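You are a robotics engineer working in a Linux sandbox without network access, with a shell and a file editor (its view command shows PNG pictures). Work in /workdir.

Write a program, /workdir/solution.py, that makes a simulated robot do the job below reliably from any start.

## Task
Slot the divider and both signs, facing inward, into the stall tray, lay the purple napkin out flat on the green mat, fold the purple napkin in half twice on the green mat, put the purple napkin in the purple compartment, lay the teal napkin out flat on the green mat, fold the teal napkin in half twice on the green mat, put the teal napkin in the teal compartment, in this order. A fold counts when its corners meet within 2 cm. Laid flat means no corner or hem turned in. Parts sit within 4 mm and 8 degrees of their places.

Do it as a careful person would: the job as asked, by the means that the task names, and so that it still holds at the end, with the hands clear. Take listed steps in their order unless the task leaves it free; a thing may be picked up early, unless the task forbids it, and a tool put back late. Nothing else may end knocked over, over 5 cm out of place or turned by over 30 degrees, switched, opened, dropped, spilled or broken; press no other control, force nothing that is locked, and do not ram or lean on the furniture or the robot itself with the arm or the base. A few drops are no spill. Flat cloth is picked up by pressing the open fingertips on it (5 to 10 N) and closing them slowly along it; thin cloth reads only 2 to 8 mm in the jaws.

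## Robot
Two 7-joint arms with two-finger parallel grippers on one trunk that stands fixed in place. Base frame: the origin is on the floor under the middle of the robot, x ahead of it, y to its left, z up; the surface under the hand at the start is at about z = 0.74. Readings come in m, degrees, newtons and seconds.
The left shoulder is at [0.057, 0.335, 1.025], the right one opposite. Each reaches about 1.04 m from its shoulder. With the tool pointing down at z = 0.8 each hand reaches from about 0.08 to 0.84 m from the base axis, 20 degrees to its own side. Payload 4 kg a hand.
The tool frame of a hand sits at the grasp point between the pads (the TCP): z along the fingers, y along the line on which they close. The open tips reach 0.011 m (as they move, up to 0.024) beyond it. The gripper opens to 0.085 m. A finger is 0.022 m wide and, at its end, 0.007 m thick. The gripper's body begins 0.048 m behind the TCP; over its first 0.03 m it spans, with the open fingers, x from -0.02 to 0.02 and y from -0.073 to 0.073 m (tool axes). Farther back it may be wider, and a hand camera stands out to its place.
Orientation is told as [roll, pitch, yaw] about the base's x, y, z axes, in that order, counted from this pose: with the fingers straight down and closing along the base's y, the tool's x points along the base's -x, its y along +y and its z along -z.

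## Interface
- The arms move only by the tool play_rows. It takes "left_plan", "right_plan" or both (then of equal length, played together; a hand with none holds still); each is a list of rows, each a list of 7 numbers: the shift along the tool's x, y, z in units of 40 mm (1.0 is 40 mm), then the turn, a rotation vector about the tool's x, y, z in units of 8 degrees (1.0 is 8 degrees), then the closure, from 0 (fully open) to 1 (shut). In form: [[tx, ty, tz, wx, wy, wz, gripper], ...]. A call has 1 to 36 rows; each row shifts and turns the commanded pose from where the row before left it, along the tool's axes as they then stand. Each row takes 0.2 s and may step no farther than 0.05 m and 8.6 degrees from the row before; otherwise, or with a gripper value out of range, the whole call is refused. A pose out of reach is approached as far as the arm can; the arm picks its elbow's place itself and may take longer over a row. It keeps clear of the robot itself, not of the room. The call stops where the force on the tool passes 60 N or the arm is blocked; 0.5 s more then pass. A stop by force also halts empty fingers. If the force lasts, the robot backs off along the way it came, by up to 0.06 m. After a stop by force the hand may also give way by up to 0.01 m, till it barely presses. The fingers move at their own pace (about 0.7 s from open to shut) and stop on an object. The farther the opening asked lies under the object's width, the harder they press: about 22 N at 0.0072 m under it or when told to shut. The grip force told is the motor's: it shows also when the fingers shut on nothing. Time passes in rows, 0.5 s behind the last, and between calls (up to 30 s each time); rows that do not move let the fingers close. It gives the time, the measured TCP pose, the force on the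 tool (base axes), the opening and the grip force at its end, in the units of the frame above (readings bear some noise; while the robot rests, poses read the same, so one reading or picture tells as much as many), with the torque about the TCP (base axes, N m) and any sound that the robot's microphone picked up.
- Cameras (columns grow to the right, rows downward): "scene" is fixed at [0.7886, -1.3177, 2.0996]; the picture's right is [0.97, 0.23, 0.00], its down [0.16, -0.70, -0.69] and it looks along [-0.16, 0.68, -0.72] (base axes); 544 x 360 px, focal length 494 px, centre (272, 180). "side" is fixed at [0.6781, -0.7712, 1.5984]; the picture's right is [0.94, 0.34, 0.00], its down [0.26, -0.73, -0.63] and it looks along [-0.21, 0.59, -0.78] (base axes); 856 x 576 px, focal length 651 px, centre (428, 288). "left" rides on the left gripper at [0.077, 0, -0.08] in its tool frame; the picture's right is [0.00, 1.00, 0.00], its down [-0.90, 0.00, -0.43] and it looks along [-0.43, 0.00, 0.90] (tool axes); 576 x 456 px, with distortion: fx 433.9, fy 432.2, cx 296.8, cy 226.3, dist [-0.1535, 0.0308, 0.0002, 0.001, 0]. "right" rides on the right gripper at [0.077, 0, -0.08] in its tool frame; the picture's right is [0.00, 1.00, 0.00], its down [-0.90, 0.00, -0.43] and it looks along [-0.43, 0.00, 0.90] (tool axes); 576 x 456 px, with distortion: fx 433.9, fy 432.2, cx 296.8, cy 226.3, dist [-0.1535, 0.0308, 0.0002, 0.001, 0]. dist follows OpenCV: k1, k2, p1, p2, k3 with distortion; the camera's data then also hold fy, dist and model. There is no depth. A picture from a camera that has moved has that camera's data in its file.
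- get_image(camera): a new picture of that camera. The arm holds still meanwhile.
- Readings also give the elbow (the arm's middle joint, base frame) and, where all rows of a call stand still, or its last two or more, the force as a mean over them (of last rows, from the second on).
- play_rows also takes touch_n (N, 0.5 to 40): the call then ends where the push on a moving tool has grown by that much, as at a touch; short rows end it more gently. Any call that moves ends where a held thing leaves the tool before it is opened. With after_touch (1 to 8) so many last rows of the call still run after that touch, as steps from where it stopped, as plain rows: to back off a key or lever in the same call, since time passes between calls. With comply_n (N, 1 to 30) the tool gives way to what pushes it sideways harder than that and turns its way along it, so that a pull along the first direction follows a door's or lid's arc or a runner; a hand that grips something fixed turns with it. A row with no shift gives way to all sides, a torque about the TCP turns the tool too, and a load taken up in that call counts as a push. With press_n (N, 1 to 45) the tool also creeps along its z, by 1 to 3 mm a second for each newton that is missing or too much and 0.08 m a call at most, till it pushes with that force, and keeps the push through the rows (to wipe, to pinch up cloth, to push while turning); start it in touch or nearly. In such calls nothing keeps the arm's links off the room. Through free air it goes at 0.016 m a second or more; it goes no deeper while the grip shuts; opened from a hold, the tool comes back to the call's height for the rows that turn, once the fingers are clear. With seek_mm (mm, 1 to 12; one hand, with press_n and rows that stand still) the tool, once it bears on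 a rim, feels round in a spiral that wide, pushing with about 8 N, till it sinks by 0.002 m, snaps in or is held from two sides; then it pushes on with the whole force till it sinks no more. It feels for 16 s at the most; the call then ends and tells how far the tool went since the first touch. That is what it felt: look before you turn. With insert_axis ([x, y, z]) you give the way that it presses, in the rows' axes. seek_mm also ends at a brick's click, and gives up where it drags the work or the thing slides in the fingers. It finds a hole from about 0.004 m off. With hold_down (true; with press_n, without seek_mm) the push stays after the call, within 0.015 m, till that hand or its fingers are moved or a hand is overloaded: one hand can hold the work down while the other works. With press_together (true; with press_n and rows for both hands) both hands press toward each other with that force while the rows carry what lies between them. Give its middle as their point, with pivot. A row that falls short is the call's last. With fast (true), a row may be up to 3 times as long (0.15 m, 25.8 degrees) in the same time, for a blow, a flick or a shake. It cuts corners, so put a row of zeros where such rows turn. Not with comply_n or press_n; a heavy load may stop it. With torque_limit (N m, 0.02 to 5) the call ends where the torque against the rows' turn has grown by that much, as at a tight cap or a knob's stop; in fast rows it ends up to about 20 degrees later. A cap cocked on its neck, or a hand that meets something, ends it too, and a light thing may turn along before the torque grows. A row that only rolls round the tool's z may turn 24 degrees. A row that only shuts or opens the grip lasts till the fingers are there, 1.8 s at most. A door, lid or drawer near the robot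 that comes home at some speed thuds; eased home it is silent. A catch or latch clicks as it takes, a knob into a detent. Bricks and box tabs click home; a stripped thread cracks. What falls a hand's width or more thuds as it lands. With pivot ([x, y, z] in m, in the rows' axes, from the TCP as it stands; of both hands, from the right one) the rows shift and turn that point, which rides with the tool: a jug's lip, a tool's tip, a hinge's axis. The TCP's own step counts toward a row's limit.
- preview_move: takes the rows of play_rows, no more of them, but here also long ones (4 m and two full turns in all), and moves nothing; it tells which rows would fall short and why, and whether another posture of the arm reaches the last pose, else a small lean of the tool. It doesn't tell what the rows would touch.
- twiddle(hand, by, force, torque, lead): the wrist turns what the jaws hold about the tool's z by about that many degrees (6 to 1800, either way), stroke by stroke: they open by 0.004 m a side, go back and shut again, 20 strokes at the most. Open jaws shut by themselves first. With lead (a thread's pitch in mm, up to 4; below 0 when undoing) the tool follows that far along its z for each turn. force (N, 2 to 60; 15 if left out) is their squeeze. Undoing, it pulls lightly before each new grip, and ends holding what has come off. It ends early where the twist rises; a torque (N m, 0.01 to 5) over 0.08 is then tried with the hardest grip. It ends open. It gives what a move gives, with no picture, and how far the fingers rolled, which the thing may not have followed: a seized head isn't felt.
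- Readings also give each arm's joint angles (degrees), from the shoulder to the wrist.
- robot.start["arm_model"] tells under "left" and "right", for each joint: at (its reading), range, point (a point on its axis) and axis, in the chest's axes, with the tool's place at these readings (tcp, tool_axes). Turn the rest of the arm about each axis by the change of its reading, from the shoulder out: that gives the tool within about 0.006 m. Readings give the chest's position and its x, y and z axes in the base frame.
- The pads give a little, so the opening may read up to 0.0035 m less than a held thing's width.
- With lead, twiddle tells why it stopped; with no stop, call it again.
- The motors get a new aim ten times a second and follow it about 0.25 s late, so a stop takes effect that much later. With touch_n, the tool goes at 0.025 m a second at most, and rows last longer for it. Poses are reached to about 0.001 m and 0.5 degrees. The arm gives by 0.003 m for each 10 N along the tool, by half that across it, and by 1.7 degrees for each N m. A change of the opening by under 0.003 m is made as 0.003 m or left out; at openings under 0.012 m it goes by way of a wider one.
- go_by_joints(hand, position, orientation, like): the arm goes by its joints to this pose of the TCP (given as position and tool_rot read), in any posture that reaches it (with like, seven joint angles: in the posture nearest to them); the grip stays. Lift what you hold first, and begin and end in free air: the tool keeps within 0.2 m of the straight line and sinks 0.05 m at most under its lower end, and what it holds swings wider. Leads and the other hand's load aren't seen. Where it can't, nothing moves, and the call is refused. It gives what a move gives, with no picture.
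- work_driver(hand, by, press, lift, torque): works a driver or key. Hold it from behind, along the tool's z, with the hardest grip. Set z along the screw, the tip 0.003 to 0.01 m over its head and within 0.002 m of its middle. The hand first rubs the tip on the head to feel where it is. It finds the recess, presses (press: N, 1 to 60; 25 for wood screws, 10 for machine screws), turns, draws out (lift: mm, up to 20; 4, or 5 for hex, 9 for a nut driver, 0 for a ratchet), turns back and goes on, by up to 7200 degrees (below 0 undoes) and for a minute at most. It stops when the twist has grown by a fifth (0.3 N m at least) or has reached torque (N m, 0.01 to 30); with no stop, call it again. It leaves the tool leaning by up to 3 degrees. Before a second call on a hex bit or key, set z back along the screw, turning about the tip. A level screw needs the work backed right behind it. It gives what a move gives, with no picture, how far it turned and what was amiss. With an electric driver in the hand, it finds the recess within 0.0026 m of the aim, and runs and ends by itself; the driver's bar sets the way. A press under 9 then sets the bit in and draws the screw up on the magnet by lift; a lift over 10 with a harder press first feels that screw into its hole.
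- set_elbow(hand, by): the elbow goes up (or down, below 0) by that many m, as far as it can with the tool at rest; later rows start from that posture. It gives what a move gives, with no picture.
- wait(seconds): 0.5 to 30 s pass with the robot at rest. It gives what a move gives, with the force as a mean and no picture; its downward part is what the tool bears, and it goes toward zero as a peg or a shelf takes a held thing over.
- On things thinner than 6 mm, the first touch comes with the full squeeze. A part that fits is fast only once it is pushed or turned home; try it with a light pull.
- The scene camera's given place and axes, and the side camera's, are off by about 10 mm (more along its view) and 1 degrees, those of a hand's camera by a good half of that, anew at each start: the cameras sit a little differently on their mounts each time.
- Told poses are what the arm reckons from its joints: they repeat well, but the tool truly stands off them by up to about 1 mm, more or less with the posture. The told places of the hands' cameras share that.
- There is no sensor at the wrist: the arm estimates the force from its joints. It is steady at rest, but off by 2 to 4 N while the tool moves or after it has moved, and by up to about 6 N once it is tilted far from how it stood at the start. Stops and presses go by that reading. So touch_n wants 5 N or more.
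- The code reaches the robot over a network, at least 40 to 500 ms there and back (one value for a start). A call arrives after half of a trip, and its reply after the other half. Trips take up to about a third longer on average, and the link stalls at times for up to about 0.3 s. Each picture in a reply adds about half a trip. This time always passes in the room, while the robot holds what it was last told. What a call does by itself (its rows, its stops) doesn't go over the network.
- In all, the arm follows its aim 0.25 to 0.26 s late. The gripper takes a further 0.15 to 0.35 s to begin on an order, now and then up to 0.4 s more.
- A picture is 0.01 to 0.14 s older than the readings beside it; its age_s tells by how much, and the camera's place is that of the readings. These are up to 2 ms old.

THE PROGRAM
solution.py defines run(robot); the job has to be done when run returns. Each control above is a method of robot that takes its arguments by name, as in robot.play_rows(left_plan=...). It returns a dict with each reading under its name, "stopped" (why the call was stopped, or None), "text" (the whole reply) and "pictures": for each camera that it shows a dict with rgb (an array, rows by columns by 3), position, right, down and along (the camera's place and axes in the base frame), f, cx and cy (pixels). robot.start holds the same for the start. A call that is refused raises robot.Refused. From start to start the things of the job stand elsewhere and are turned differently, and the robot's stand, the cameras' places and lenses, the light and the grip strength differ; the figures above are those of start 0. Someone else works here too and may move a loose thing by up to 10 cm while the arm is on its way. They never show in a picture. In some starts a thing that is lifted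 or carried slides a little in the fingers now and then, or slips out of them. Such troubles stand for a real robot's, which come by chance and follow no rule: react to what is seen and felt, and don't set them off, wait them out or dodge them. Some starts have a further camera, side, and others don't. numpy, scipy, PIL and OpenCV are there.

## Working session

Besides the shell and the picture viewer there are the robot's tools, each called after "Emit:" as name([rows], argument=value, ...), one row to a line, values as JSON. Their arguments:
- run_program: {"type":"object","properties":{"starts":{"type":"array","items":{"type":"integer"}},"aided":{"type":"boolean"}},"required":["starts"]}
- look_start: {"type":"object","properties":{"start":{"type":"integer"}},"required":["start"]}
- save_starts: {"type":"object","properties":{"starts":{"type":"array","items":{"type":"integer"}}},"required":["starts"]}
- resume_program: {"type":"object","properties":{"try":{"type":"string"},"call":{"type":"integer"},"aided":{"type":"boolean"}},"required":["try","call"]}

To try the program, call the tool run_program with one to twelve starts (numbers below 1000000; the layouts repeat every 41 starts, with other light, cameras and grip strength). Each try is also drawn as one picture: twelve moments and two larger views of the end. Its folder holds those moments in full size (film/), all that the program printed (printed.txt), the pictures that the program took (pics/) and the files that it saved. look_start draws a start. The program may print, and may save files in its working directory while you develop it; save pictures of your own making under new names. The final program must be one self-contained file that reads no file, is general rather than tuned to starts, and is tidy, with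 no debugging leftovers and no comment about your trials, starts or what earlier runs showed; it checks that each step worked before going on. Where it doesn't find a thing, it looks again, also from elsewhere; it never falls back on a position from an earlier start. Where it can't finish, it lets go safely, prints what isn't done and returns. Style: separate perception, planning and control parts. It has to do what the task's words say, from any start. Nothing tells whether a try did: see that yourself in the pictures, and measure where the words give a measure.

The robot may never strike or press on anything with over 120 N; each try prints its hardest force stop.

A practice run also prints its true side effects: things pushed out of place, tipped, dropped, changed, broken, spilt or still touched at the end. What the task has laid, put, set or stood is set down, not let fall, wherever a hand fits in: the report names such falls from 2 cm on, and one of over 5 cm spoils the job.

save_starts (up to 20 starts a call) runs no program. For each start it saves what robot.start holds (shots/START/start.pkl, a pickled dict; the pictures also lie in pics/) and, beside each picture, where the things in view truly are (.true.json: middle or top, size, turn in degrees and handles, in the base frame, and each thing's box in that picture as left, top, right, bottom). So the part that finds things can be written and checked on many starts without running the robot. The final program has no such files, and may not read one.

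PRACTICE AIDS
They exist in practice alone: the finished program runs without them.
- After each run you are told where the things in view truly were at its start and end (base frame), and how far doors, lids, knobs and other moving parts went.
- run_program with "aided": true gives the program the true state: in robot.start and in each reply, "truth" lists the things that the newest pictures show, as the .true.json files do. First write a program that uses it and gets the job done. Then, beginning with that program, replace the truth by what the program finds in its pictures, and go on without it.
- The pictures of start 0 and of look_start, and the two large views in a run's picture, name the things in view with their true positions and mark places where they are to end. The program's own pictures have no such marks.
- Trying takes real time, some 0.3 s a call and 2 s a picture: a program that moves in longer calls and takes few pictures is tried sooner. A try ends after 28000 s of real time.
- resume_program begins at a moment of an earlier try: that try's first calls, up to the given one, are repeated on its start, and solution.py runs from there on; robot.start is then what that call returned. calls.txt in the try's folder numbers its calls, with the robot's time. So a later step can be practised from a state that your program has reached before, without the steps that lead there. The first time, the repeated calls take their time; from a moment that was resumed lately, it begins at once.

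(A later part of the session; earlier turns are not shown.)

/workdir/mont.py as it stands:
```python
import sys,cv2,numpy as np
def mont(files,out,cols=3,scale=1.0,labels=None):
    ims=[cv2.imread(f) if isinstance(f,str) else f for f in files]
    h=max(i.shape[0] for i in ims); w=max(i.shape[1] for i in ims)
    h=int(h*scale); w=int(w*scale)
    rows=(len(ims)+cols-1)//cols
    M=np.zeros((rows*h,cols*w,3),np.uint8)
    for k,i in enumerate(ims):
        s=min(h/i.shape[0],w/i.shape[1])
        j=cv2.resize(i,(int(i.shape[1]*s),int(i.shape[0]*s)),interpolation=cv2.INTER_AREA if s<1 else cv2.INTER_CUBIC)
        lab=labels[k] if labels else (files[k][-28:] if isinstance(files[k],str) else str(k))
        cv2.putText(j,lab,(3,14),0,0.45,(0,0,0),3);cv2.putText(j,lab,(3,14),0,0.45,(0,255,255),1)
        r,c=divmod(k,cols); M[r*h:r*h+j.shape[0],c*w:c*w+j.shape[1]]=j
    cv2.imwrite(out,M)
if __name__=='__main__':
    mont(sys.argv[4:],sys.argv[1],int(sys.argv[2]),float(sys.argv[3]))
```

View /workdir/v/a.jpg

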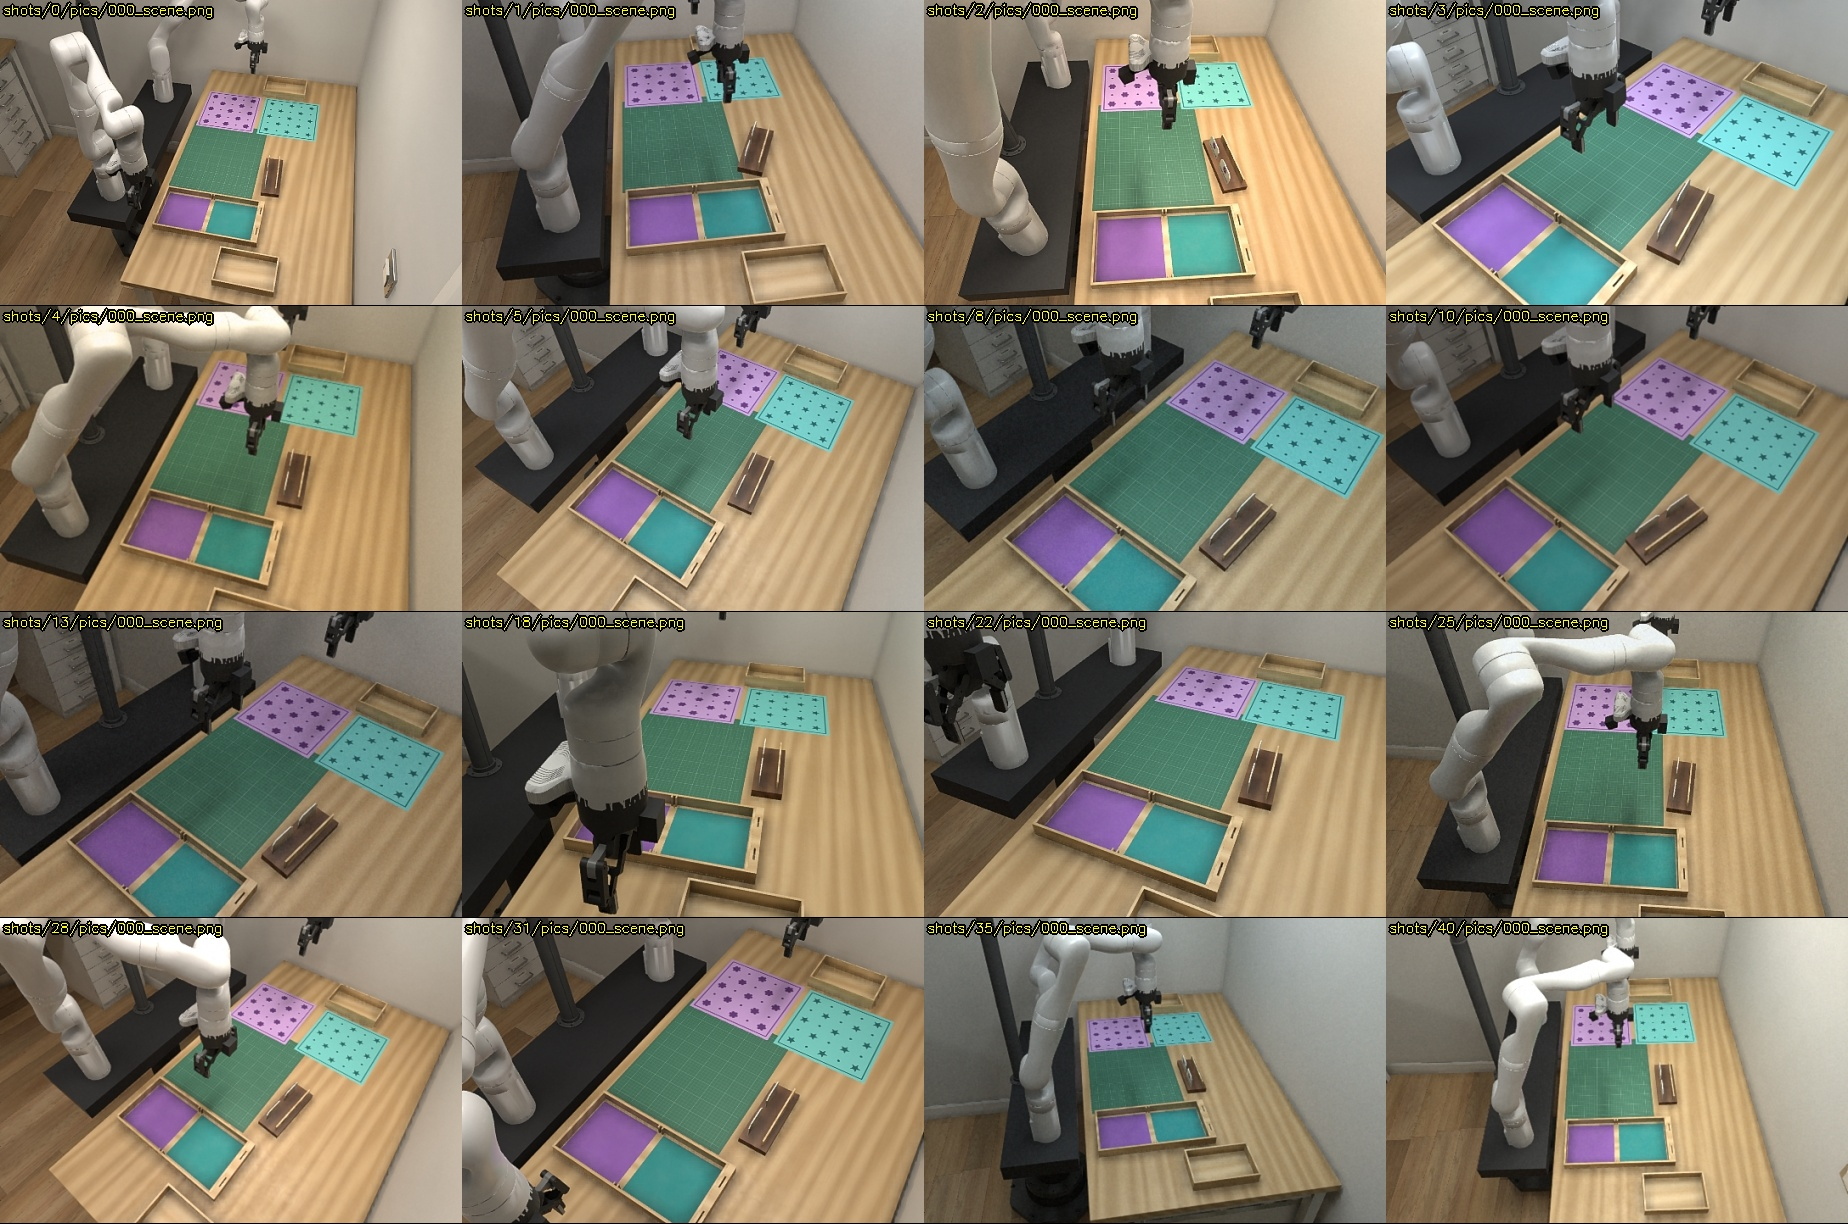

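View /workdir/v/b.jpg

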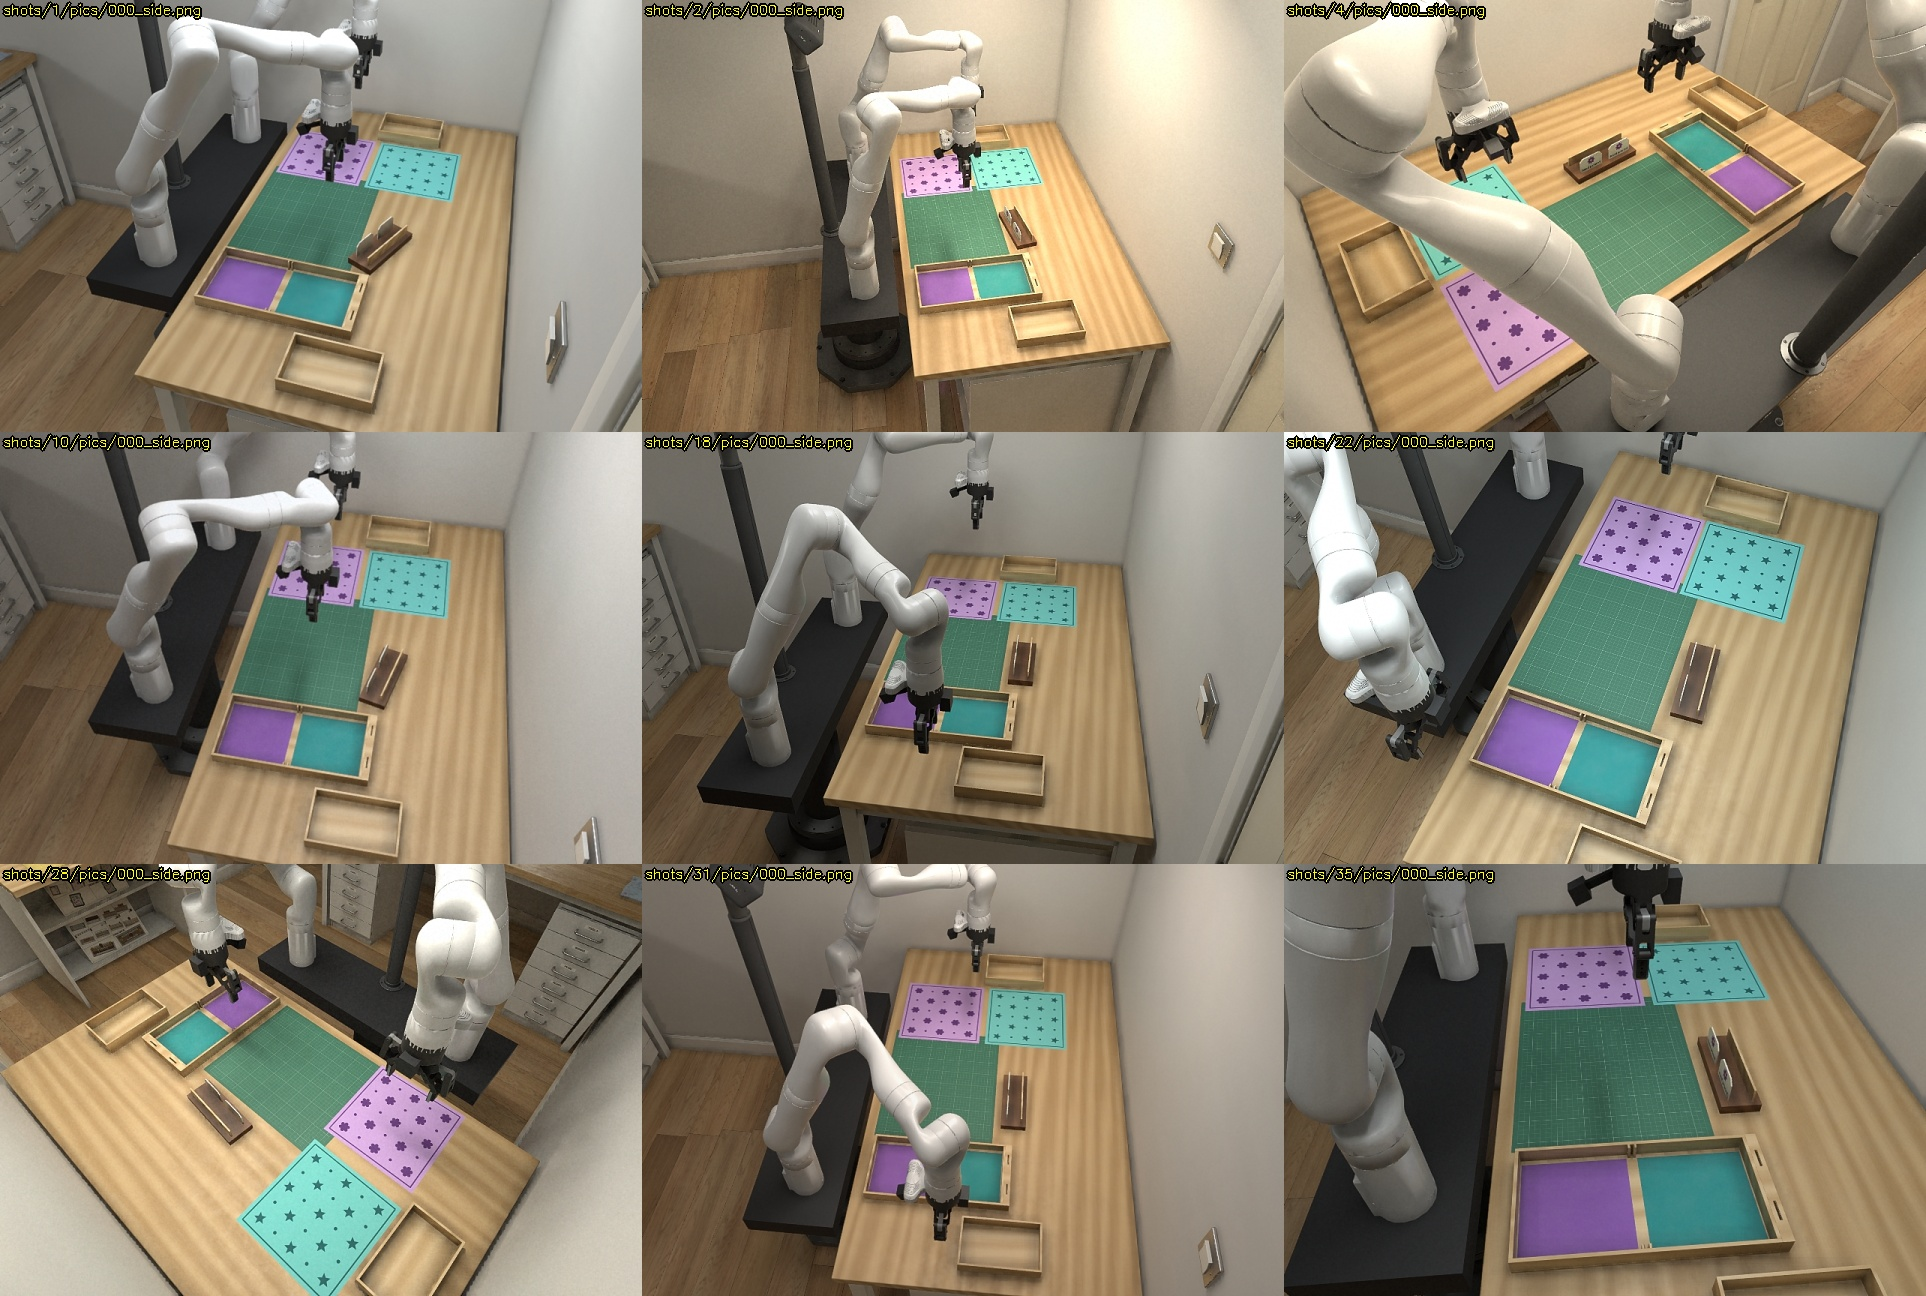

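```bash
cd /workdir; cat > lib0.py <<'E'
import time, pickle
import numpy as np, cv2
from scipy.spatial.transform import Rotation as Rot
R0=np.diag([-1.,1.,-1.])
def rot_from(rpy): return Rot.from_euler('xyz',rpy,degrees=True).as_matrix()@R0
def rpy_from(R): return Rot.from_matrix(R@R0.T).as_euler('xyz',degrees=True)
def down(yaw=0,pitch=0,roll=0): return rot_from([roll,pitch,yaw])
class Ctl:
    def __init__(s,robot):
        s.r=robot; s.last=robot.start; s.grip={h:float(np.clip(1-robot.start[h+'_grip_width']/0.085,0,1)) for h in('left','right')}; s.n=0
        for h in s.grip:
            if robot.start[h+'_finger_force']>5: s.grip[h]=1.0
    def pose(s,h): return np.array(s.last[h+'_position']),rot_from(s.last[h+'_tool_rot'])
    def rows(s,h,path):
        p,R=s.pose(h); out=[]
        for q,Q,g in path:
            out.append([*(R.T@(q-p)/0.04),*(np.degrees(Rot.from_matrix(R.T@Q).as_rotvec())/8),g]); p,R=q,Q
        return [[float(x) for x in r] for r in out]
    def line(s,h,q,Q=None,g=None,step=0.04,n=None,start=None):
        p,R=start or s.pose(h); q=np.array(q,float); Q=R if Q is None else Q; g=s.grip[h] if g is None else g
        w=Rot.from_matrix(R.T@Q).as_rotvec()
        if n is None: n=max(1,int(np.ceil(max(np.linalg.norm(q-p)/step,np.degrees(np.linalg.norm(w))/8))))
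        return [(p+(q-p)*t,R@Rot.from_rotvec(w*t).as_matrix(),g) for t in np.arange(1,n+1)/n]
    def play(s,paths,**kw):
        n=max(len(p) for p in paths.values())
        paths={h:p+[p[-1]]*(n-len(p)) for h,p in paths.items()}
        for i in range(0,n,36):
            t=time.time()
            s.last=s.r.play_rows(**{h+'_plan':s.rows(h,p[i:i+36]) for h,p in paths.items()},**kw)
            for h,p in paths.items():
                s.grip[h]=p[min(i+35,n-1)][2]
                print(f"[{s.last['clock']:.1f} real {time.time()-t:.1f}]",h,s.last[h+'_position'],s.last[h+'_tool_rot'],'F',s.last[h+'_wrist_force'],'w',s.last[h+'_grip_width'],s.last[h+'_finger_force'],'aim',np.round(p[-1][0],4),s.last['stopped'])
            if s.last['stopped']: break
        return s.last
    def go(s,h,q,Q=None,g=None,step=0.04,**kw): return s.play({h:s.line(h,q,Q,g,step)},**kw)
    def shot(s,cam,name):
        t=time.time()
        r=s.r.get_image(camera=cam); p=r['pictures'][cam]
        pickle.dump((p,r.get('truth')),open(name+'.pkl','wb')); cv2.imwrite(name+'.png',p['rgb'][...,::-1])
        print('shot',name,round(time.time()-t,1))
        return r
E
cat > ex1.py <<'E'
def run(robot):
    c=Ctl(robot)
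    print(robot.start['truth'])
    c.go('right',[0.50,-0.37,0.95],down(0,0))
    print(c.last['text']); print(list(c.last.keys()), list(c.last.get('pictures',{})))
    r=c.shot('right','a1'); print(r['text'])
    c.go('right',[0.48,-0.37,0.85],down(0,0)); c.shot('right','a2')
    c.go('right',[0.65,-0.37,0.85],down(0,0)); c.shot('right','a3')
    c.go('right',[0.62,-0.37,0.81],down(0,25)); c.shot('right','a4')
    c.go('right',[0.62,-0.12,0.87],down(0,0)); c.shot('right','a5')
    c.go('right',[0.60,-0.12,0.82],down(0,-25)); c.shot('right','a6')
    c.go('right',[0.70,-0.12,0.88],down(90,0)); c.shot('right','a7')
    c.go('right',[0.68,-0.37,0.85],down(90,0)); c.shot('right','a8')
    c.go('right',[0.475,-0.33,0.83],down(90,0)); c.shot('right','a9')
    print(c.last['text'])
E
cat lib0.py ex1.py > solution.py
```

```text
(no output)
```

Emit:
run_program(starts=[0], aided=true)

```text
start 0: the program ran to its end; ended at 19 s after 18 calls; force stops 0; side effects: none; picture: runs/004_start0/film.png
truly, at the start (base frame, m): plywood divider middle [0.717, -0.116, 0.767], turned -87.0 degrees; stall sign middle [0.671, -0.07, 0.776], turned -87.0 degrees; stall sign middle [0.675, -0.166, 0.776], turned -87.0 degrees; purple napkin middle [0.42, 0.29, 0.74], its own corners [[0.28, 0.43, 0.74], [0.28, 0.15, 0.74], [0.56, 0.15, 0.74], [0.56, 0.43, 0.74]], 100% lying open; green mat top [0.45, -0.035, 0.74], turned -90.0 degrees; purple compartment top [0.38, -0.37, 0.745], turned -90.0 degrees; teal napkin middle [0.72, 0.29, 0.74], its own corners [[0.58, 0.43, 0.74], [0.58, 0.15, 0.74], [0.86, 0.15, 0.74], [0.86, 0.43, 0.74]], 100% lying open; teal compartment top [0.571, -0.37, 0.745], turned -90.0 degrees; stall tray middle [0.485, -0.37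, 0.757], turned -90.0 degrees
truly, at the end (base frame, m): plywood divider middle [0.717, -0.116, 0.767], turned -87.0 degrees; stall sign middle [0.671, -0.07, 0.776], turned -87.0 degrees; stall sign middle [0.675, -0.166, 0.776], turned -87.0 degrees; purple napkin middle [0.42, 0.29, 0.74], its own corners [[0.28, 0.43, 0.74], [0.28, 0.15, 0.74], [0.56, 0.15, 0.74], [0.56, 0.43, 0.74]], 100% lying open; green mat top [0.45, -0.035, 0.74], turned -90.0 degrees; purple compartment top [0.38, -0.37, 0.745], turned -90.0 degrees; teal napkin middle [0.72, 0.29, 0.74], its own corners [[0.58, 0.43, 0.74], [0.58, 0.15, 0.74], [0.86, 0.15, 0.74], [0.86, 0.43, 0.74]], 100% lying open; teal compartment top [0.571, -0.37, 0.745], turned -90.0 degrees; stall tray middle [0.485, -0.37, 0.757], turned -90.0 degrees; sign block middle [0.695, -0.117, 0.75], turned -87.0 degrees
1.412]
right joints allow a turn about the tool's z of: [60.0, -360.0]
chest position: [0.0001, -0.0, 1.0247]
chest axes: [[1.0, 0.0, 0.0], [0.0, 1.0, 0.0], [0.0, 0.0, 1.0]]
['stopped', 'text', 'clock', 'left_position', 'left_tool_rot', 'left_wrist_force', 'left_moment', 'left_grip_width', 'left_finger_force', 'left_joint angles', 'left_elbow', 'right_position', 'right_tool_rot', 'right_wrist_force', 'right_moment', 'right_grip_width', 'right_finger_force', 'right_joint angles', 'right_elbow', "right joints allow a turn about the tool's z of", 'chest position', 'chest axes', 'truth', 'pictures'] []
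shot a1 0.8
taken
[4.7 real 1.0] right [0.4798, -0.3695, 0.8498] [0.0, 0.2, -0.1] F [-0.7, -1.4, -0.4] w 0.0853 0.1 aim [ 0.48 -0.37  0.85] None
shot a2 0.7
[6.4 real 1.0] right [0.6502, -0.3691, 0.8498] [0.0, 0.4, -0.1] F [0.2, -0.7, -0.8] w 0.0853 0.1 aim [ 0.65 -0.37  0.85] None
shot a3 0.8
[7.8 real 0.9] right [0.6202, -0.3714, 0.8115] [-0.1, 24.5, 0.0] F [-0.1, -0.1, 0.6] w 0.0853 0.0 aim [ 0.62 -0.37  0.81] None
shot a4 0.6
[9.9 real 1.2] right [0.6196, -0.1195, 0.8695] [-0.3, 0.0, 0.3] F [0.7, -0.7, -1.0] w 0.0853 0.0 aim [ 0.62 -0.12  0.87] None
shot a5 0.7
[11.5 real 1.0] right [0.6, -0.1189, 0.8196] [0.3, -24.8, -0.3] F [-0.3, 0.6, 0.7] w 0.0853 0.1 aim [ 0.6  -0.12  0.82] None
shot a6 0.8
[14.7 real 1.7] right [0.6999, -0.1204, 0.88] [-0.1, -0.2, 90.1] F [0.5, -0.2, 0.2] w 0.0853 0.1 aim [ 0.7  -0.12  0.88] None
shot a7 0.7
[16.7 real 1.1] right [0.6791, -0.3699, 0.8502] [0.2, 0.1, 90.1] F [0.5, -1.8, -0.1] w 0.0853 0.1 aim [ 0.68 -0.37  0.85] None
shot a8 0.8
[18.6 real 1.0] right [0.4752, -0.3298, 0.8293] [-0.3, 0.1, 90.0] F [0.7, -0.6, 0.7] w 0.0853 0.0 aim [ 0.475 -0.33   0.83 ] None
shot a9 0.7
clock: 18.6
left_position: [0.5335, 0.331, 0.9963]
left_tool_rot: [0.0, -0.1, 0.1]
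left_wrist_force: [-0.6, 2.7, 0.3]
left_moment: [-0.35, 0.0, -0.01]
left_grip_width: 0.0853
left_finger_force: 0.0
left_joint angles: [-30.8, 33.7, -51.7, 82.9, 26.7, 76.1, 157.3]
left_elbow: [0.2531, 0.4541, 1.3781]
right_position: [0.4752, -0.3298, 0.8293]
right_tool_rot: [-0.3, 0.1, 90.0]
right_wrist_force: [0.7, -0.6, 0.7]
right_moment: [0.08, 0.24, 0.13]
right_grip_width: 0.0853
right_finger_force: 0.0
right_joint angles: [32.7, 38.2, 48.6, 111.6, -38.9, 47.6, -52.6]
right_elbow: [0.2861, -0.1941, 1.352]
right joints allow a turn about the tool's z of: [150.0, -330.0]
chest position: [0.0001, -0.0, 1.0247]
chest axes: [[1.0, 0.0, 0.0], [0.0, 1.0, 0.0], [0.0, 0.0, 1.0]]
```

```bash
cd /workdir; ls -R runs/004_start0 | head -70; cat runs/004_start0/calls.txt | cut -c1-200 | head; head -c 3500 runs/004_start0/printed.txt | tail -c 1800; python3 mont.py v/a.jpg 3 1.1 $(find runs/004_start0 -name 'a?.png' | sort)
```

```text
runs/004_start0:
a1.pkl
a1.png
a2.pkl
a2.png
a3.pkl
a3.png
a4.pkl
a4.png
a5.pkl
a5.png
a6.pkl
a6.png
a7.pkl
a7.png
a8.pkl
a8.png
a9.pkl
a9.png
calls.txt
film
film.png
pics
printed.txt
solution.py

runs/004_start0/film:
00_0s.png
01_0s.png
02_6s.png
03_6s.png
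04_6s.png
05_11s.png
06_11s.png
07_17s.png
08_17s.png
09_17s.png
10_19s.png
11_19s.png

runs/004_start0/pics:
000_left.json
000_left.png
000_right.json
000_right.png
000_scene.json
000_scene.png
000_side.json
000_side.png
002_right.json
002_right.png
004_right.json
004_right.png
007_right.json
007_right.png
009_right.json
009_right.png
011_right.json
011_right.png
014_right.json
014_right.png
016_right.json
016_right.png
019_right.json
019_right.png
021_right.json
021_right.png
1 2.7 s play_rows
2 2.8 s get_image
3 4.7 s play_rows
4 4.8 s get_image
5 6.4 s play_rows
6 6.4 s get_image
7 7.8 s play_rows
8 7.9 s get_image
9 9.9 s play_rows
10 9.9 s get_image
ip_width: 0.0853
left_finger_force: 0.1
left_joint angles: [-30.8, 33.6, -51.7, 83.0, 26.7, 76.1, 157.3]
left_elbow: [0.253, 0.4541, 1.3781]
right_position: [0.5001, -0.3708, 0.95]
right_tool_rot: [0.0, -0.2, 0.0]
right_wrist_force: [1.4, -0.4, -0.2]
right_moment: [-0.02, 0.28, 0.04]
right_grip_width: 0.0853
right_finger_force: 0.0
right_joint angles: [-2.7, 23.1, 3.9, 95.8, -1.7, 60.9, -172.9]
right_elbow: [0.2249, -0.343, 1.412]
right joints allow a turn about the tool's z of: [60.0, -360.0]
chest position: [0.0001, -0.0, 1.0247]
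chest axes: [[1.0, 0.0, 0.0], [0.0, 1.0, 0.0], [0.0, 0.0, 1.0]]
['stopped', 'text', 'clock', 'left_position', 'left_tool_rot', 'left_wrist_force', 'left_moment', 'left_grip_width', 'left_finger_force', 'left_joint angles', 'left_elbow', 'right_position', 'right_tool_rot', 'right_wrist_force', 'right_moment', 'right_grip_width', 'right_finger_force', 'right_joint angles', 'right_elbow', "right joints allow a turn about the tool's z of", 'chest position', 'chest axes', 'truth', 'pictures'] []
shot a1 0.8
taken
[4.7 real 1.0] right [0.4798, -0.3695, 0.8498] [0.0, 0.2, -0.1] F [-0.7, -1.4, -0.4] w 0.0853 0.1 aim [ 0.48 -0.37  0.85] None
shot a2 0.7
[6.4 real 1.0] right [0.6502, -0.3691, 0.8498] [0.0, 0.4, -0.1] F [0.2, -0.7, -0.8] w 0.0853 0.1 aim [ 0.65 -0.37  0.85] None
shot a3 0.8
[7.8 real 0.9] right [0.6202, -0.3714, 0.8115] [-0.1, 24.5, 0.0] F [-0.1, -0.1, 0.6] w 0.0853 0.0 aim [ 0.62 -0.37  0.81] None
shot a4 0.6
[9.9 real 1.2] right [0.6196, -0.1195, 0.8695] [-0.3, 0.0, 0.3] F [0.7, -0.7, -1.0] w 0.0853 0.0 aim [ 0.62 -0.12  0.87] None
shot a5 0.7
[11.5 real 1.0] right [0.6, -0.1189, 0.8196] [0.3, -24.8, -0.3] F [-0.3, 0.6, 0.7] w 0.0853 0.1 aim [ 0.6  -0.12  0.82] None
shot a6 0.8
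[14.7 real 1.7] right [0.6999, -0.1204, 0.88] [-0.1, -0.2
```

View /workdir/v/a.jpg

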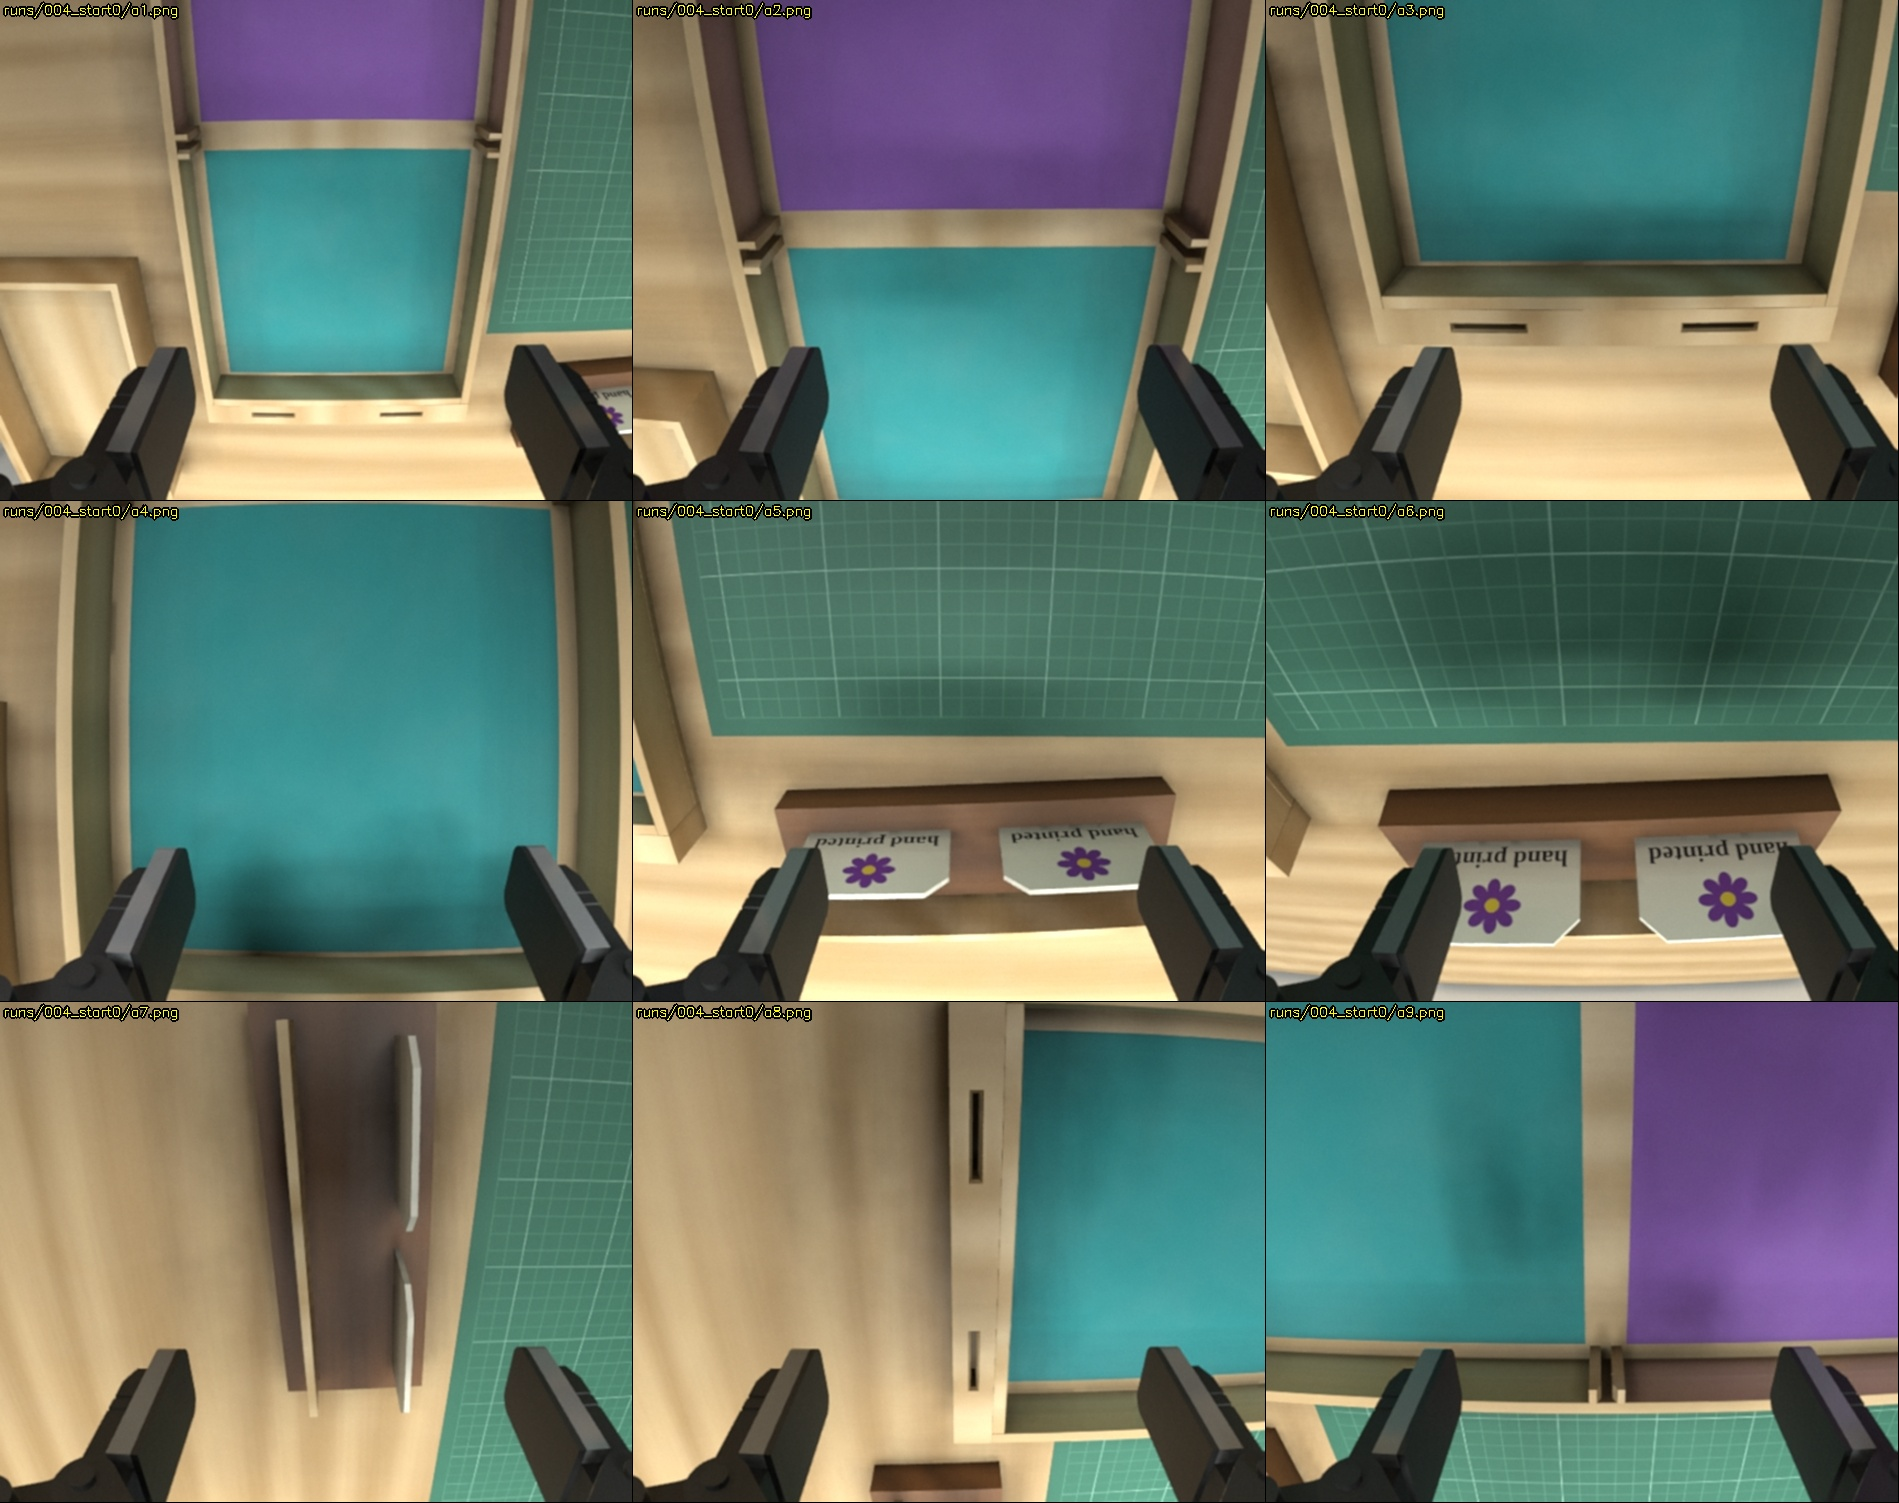

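```bash
cd /workdir; cat >> lib0.py <<'E'
def thing(r,name):
    return [t for t in r.get('truth',[]) if t['name']==name]
def nap(c,name,tag,cam='side'):
    r=c.shot(cam,tag)
    t=thing(r,name+' napkin')
    if t:
        t=t[0]; print('   NAP',tag,{k:v for k,v in t.items() if k not in('name','box')}); return t
def gw(w): return float(np.clip(1-w/0.085,0,1))
def hold(c,hands,n,g=None,**kw):
    return c.play({h:[(*c.pose(h),c.grip[h] if g is None else g)]*n for h in hands},**kw)
E
cat > ex2.py <<'E'
def run(robot):
    c=Ctl(robot)
    h='left'
    c.play({'left':c.line('left',[0.42,0.175,0.775],down(-90)),'right':c.line('right',[0.25,-0.55,1.05])})
    c.go(h,[0.42,0.175,0.74],touch_n=5)
    hold(c,[h],5,press_n=5)
    c.shot('left','b0')
    p,R=c.pose(h)
    c.go(h,p+[0.03,-0.325,0],step=0.012,press_n=5)
    nap(c,'purple','b1')
    p,R=c.pose(h)
    c.go(h,p+[0,0,0.08])
    t=nap(c,'purple','b2')
    k=np.array(t['own_corners'])
    # pinch near a corner
    q=k[0]+[0.03,-0.02,0]
    c.go(h,[q[0],q[1],0.84],down(-90),gw(0.04))
    c.go(h,[q[0],q[1],0.775])
    c.go(h,[q[0],q[1],0.74],touch_n=5)
    hold(c,[h],5,press_n=7)
    c.shot('left','b3')
    p,R=c.pose(h)
    c.play({h:[(p,R,g) for g in np.linspace(c.grip[h],1,12)]+[(p,R,1)]*3},press_n=7)
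    c.shot('left','b4'); nap(c,'purple','b5')
    p,R=c.pose(h)
    c.go(h,p+[0,-0.02,0.06],step=0.01)
    c.shot('left','b6'); nap(c,'purple','b7')
    c.go(h,p+[0,-0.08,0.12],step=0.01)
    nap(c,'purple','b8')
E
cat lib0.py ex2.py > solution.py
```

```text
(no output)
```

Emit:
run_program(starts=[0], aided=true)

```text
start 0: the program ran to its end; ended at 30 s after 21 calls; force stops 0; side effects: none; picture: runs/005_start0/film.png
truly, at the start (base frame, m): plywood divider middle [0.717, -0.116, 0.767], turned -87.0 degrees; stall sign middle [0.671, -0.07, 0.776], turned -87.0 degrees; stall sign middle [0.675, -0.166, 0.776], turned -87.0 degrees; purple napkin middle [0.42, 0.29, 0.74], its own corners [[0.28, 0.43, 0.74], [0.28, 0.15, 0.74], [0.56, 0.15, 0.74], [0.56, 0.43, 0.74]], 100% lying open; green mat top [0.45, -0.035, 0.74], turned -90.0 degrees; purple compartment top [0.38, -0.37, 0.745], turned -90.0 degrees; teal napkin middle [0.72, 0.29, 0.74], its own corners [[0.58, 0.43, 0.74], [0.58, 0.15, 0.74], [0.86, 0.15, 0.74], [0.86, 0.43, 0.74]], 100% lying open; teal compartment top [0.571, -0.37, 0.745], turned -90.0 degrees; stall tray middle [0.485, -0.37, 0.757], turned -90.0 degrees
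truly, at the end (base frame, m): plywood divider middle [0.717, -0.116, 0.767], turned -87.0 degrees; stall sign middle [0.671, -0.07, 0.776], turned -87.0 degrees; stall sign middle [0.675, -0.166, 0.776], turned -87.0 degrees; purple napkin middle [0.428, 0.035, 0.741], its own corners [[0.322, 0.165, 0.74], [0.294, -0.106, 0.74], [0.574, -0.099, 0.74], [0.557, 0.181, 0.74]], 98% lying open; green mat top [0.45, -0.035, 0.74], turned -90.0 degrees; purple compartment top [0.38, -0.37, 0.745], turned -90.0 degrees; teal napkin middle [0.72, 0.29, 0.74], its own corners [[0.58, 0.43, 0.74], [0.58, 0.15, 0.74], [0.86, 0.15, 0.74], [0.86, 0.43, 0.74]], 100% lying open; teal compartment top [0.571, -0.37, 0.745], turned -90.0 degrees; sign block middle [0.695, -0.117, 0.75], turned -87.0 degrees; stall tray middle [0.485, -0.37, 0.757], turned -90.0 degrees
 0.74], [0.303, -0.113, 0.74], [0.583, -0.112, 0.74], [0.58, 0.168, 0.74]], 'lies_open': 1.0}
[13.4 real 3.1] left [0.4446, -0.0869, 0.7609] [0.1, 0.2, -89.4] F [0.7, 1.6, 0.3] w 0.0853 0.1 aim [ 0.4435 -0.0882  0.8319] None
shot b2 0.9
   NAP b2 {'centre': [0.442, 0.027, 0.74], 'corners': [[0.302, 0.166, 0.74], [0.303, -0.114, 0.74], [0.583, -0.112, 0.74], [0.58, 0.168, 0.74]], 'top_z': 0.74, 'own_corners': [[0.302, 0.166, 0.74], [0.303, -0.114, 0.74], [0.583, -0.112, 0.74], [0.58, 0.168, 0.74]], 'lies_open': 1.0}
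[15.5 real 1.5] left [0.3325, 0.1466, 0.8395] [0.1, -0.5, -89.8] F [1.4, 1.3, 0.1] w 0.0405 0.0 aim [0.332 0.146 0.84 ] None
[16.6 real 1.2] left [0.3316, 0.1464, 0.7754] [-0.2, -0.2, -89.8] F [0.8, 1.8, 1.3] w 0.0405 0.1 aim [0.332 0.146 0.775] None
[18.0 real 3.2] left [0.332, 0.1461, 0.7636] [-0.1, -0.2, -89.8] F [0.1, 3.6, 1.6] w 0.0405 0.1 aim [0.332 0.146 0.74 ] stopped in row 1 (left hand): the force on the tool changed by as much as was asked; the commanded pose now lies on the row's line, as far along as the tool got
[19.6 real 4.0] left [0.3321, 0.1461, 0.7635] [0.0, -0.2, -89.8] F [-0.6, 3.8, 5.8] w 0.0405 0.9 aim [0.332  0.1461 0.7636] None
shot b3 0.8
[24.9 real 13.3] left [0.3321, 0.1459, 0.7649] [0.1, -0.1, -89.8] F [1.3, 3.8, 8.6] w 0.0 18.0 aim [0.3321 0.1461 0.7635] None
shot b4 1.2
shot b5 1.1
   NAP b5 {'centre': [0.429, 0.035, 0.741], 'corners': [[0.33, 0.166, 0.74], [0.294, -0.104, 0.74], [0.574, -0.099, 0.74], [0.557, 0.181, 0.74]], 'top_z': 0.755, 'own_corners': [[0.33, 0.165, 0.74], [0.294, -0.104, 0.74], [0.574, -0.099, 0.74], [0.557, 0.181, 0.74]], 'lies_open': 0.97}
[27.0 real 3.0] left [0.3313, 0.1254, 0.823] [0.1, -0.1, -89.9] F [-0.4, 1.0, 0.0] w 0.0 18.0 aim [0.3321 0.1259 0.8249] None
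shot b6 0.8
shot b7 0.8
   NAP b7 {'centre': [0.428, 0.035, 0.741], 'corners': [[0.322, 0.165, 0.74], [0.294, -0.106, 0.74], [0.574, -0.099, 0.74], [0.557, 0.181, 0.74]], 'top_z': 0.753, 'own_corners': [[0.322, 0.165, 0.74], [0.294, -0.106, 0.74], [0.574, -0.099, 0.74], [0.557, 0.181, 0.74]], 'lies_open': 0.98}
[29.6 real 1.6] left [0.3324, 0.0669, 0.8853] [0.1, -0.1, -89.8] F [-0.5, 1.7, -0.5] w 0.0 17.7 aim [0.3321 0.0659 0.8849] None
shot b8 0.9
   NAP b8 {'centre': [0.428, 0.035, 0.741], 'corners': [[0.322, 0.165, 0.74], [0.294, -0.106, 0.74], [0.574, -0.099, 0.74], [0.557, 0.181, 0.74]], 'top_z': 0.753, 'own_corners': [[0.322, 0.165, 0.74], [0.294, -0.106, 0.74], [0.574, -0.099, 0.74], [0.557, 0.181, 0.74]], 'lies_open': 0.98}
```

```bash
cd /workdir; head -12 runs/005_start0/printed.txt | cut -c1-300; python3 mont.py v/a.jpg 3 0.7 runs/005_start0/b?.png
```

```text
[3.1 real 1.7] left [0.4204, 0.1758, 0.7754] [0.1, -0.1, -89.9] F [-0.2, 2.6, 1.4] w 0.0853 0.1 aim [0.42  0.175 0.775] None
[3.1 real 1.7] right [0.2499, -0.5502, 1.0498] [-0.1, -0.1, -0.1] F [0.5, -1.9, -0.3] w 0.0853 0.1 aim [ 0.25 -0.55  1.05] None
[5.0 real 2.5] left [0.4198, 0.1749, 0.7521] [0.1, -0.1, -89.8] F [-0.3, 2.0, 1.2] w 0.0853 0.9 aim [0.42  0.175 0.74 ] stopped in row 1 (left hand): the force on the tool changed by as much as was asked; the commanded pose now lies on the row's line, as far along as the tool got
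[6.5 real 2.6] left [0.4198, 0.1749, 0.752] [0.1, -0.1, -89.8] F [-0.9, 2.5, 5.1] w 0.0853 0.4 aim [0.4198 0.1749 0.7521] None
shot b0 1.1
[11.8 real 13.7] left [0.4435, -0.0882, 0.7519] [0.1, 0.0, -89.8] F [0.6, 3.1, 4.7] w 0.0853 0.1 aim [ 0.4498 -0.1501  0.752 ] None
shot b1 1.5
   NAP b1 {'centre': [0.443, 0.027, 0.74], 'corners': [[0.302, 0.166, 0.74], [0.303, -0.113, 0.74], [0.583, -0.112, 0.74], [0.58, 0.168, 0.74]], 'top_z': 0.74, 'own_corners': [[0.302, 0.166, 0.74], [0.303, -0.113, 0.74], [0.583, -0.112, 0.74], [0.58, 0.168, 0.74]], 'lies_open': 1.0}
[13.4 real 3.1] left [0.4446, -0.0869, 0.7609] [0.1, 0.2, -89.4] F [0.7, 1.6, 0.3] w 0.0853 0.1 aim [ 0.4435 -0.0882  0.8319] None
shot b2 0.9
   NAP b2 {'centre': [0.442, 0.027, 0.74], 'corners': [[0.302, 0.166, 0.74], [0.303, -0.114, 0.74], [0.583, -0.112, 0.74], [0.58, 0.168, 0.74]], 'top_z': 0.74, 'own_corners': [[0.302, 0.166, 0.74], [0.303, -0.114, 0.74], [0.583, -0.112, 0.74], [0.58, 0.168, 0.74]], 'lies_open': 1.0}
[15.5 real 1.5] left [0.3325, 0.1466, 0.8395] [0.1, -0.5, -89.8] F [1.4, 1.3, 0.1] w 0.0405 0.0 aim [0.332 0.146 0.84 ] None
```

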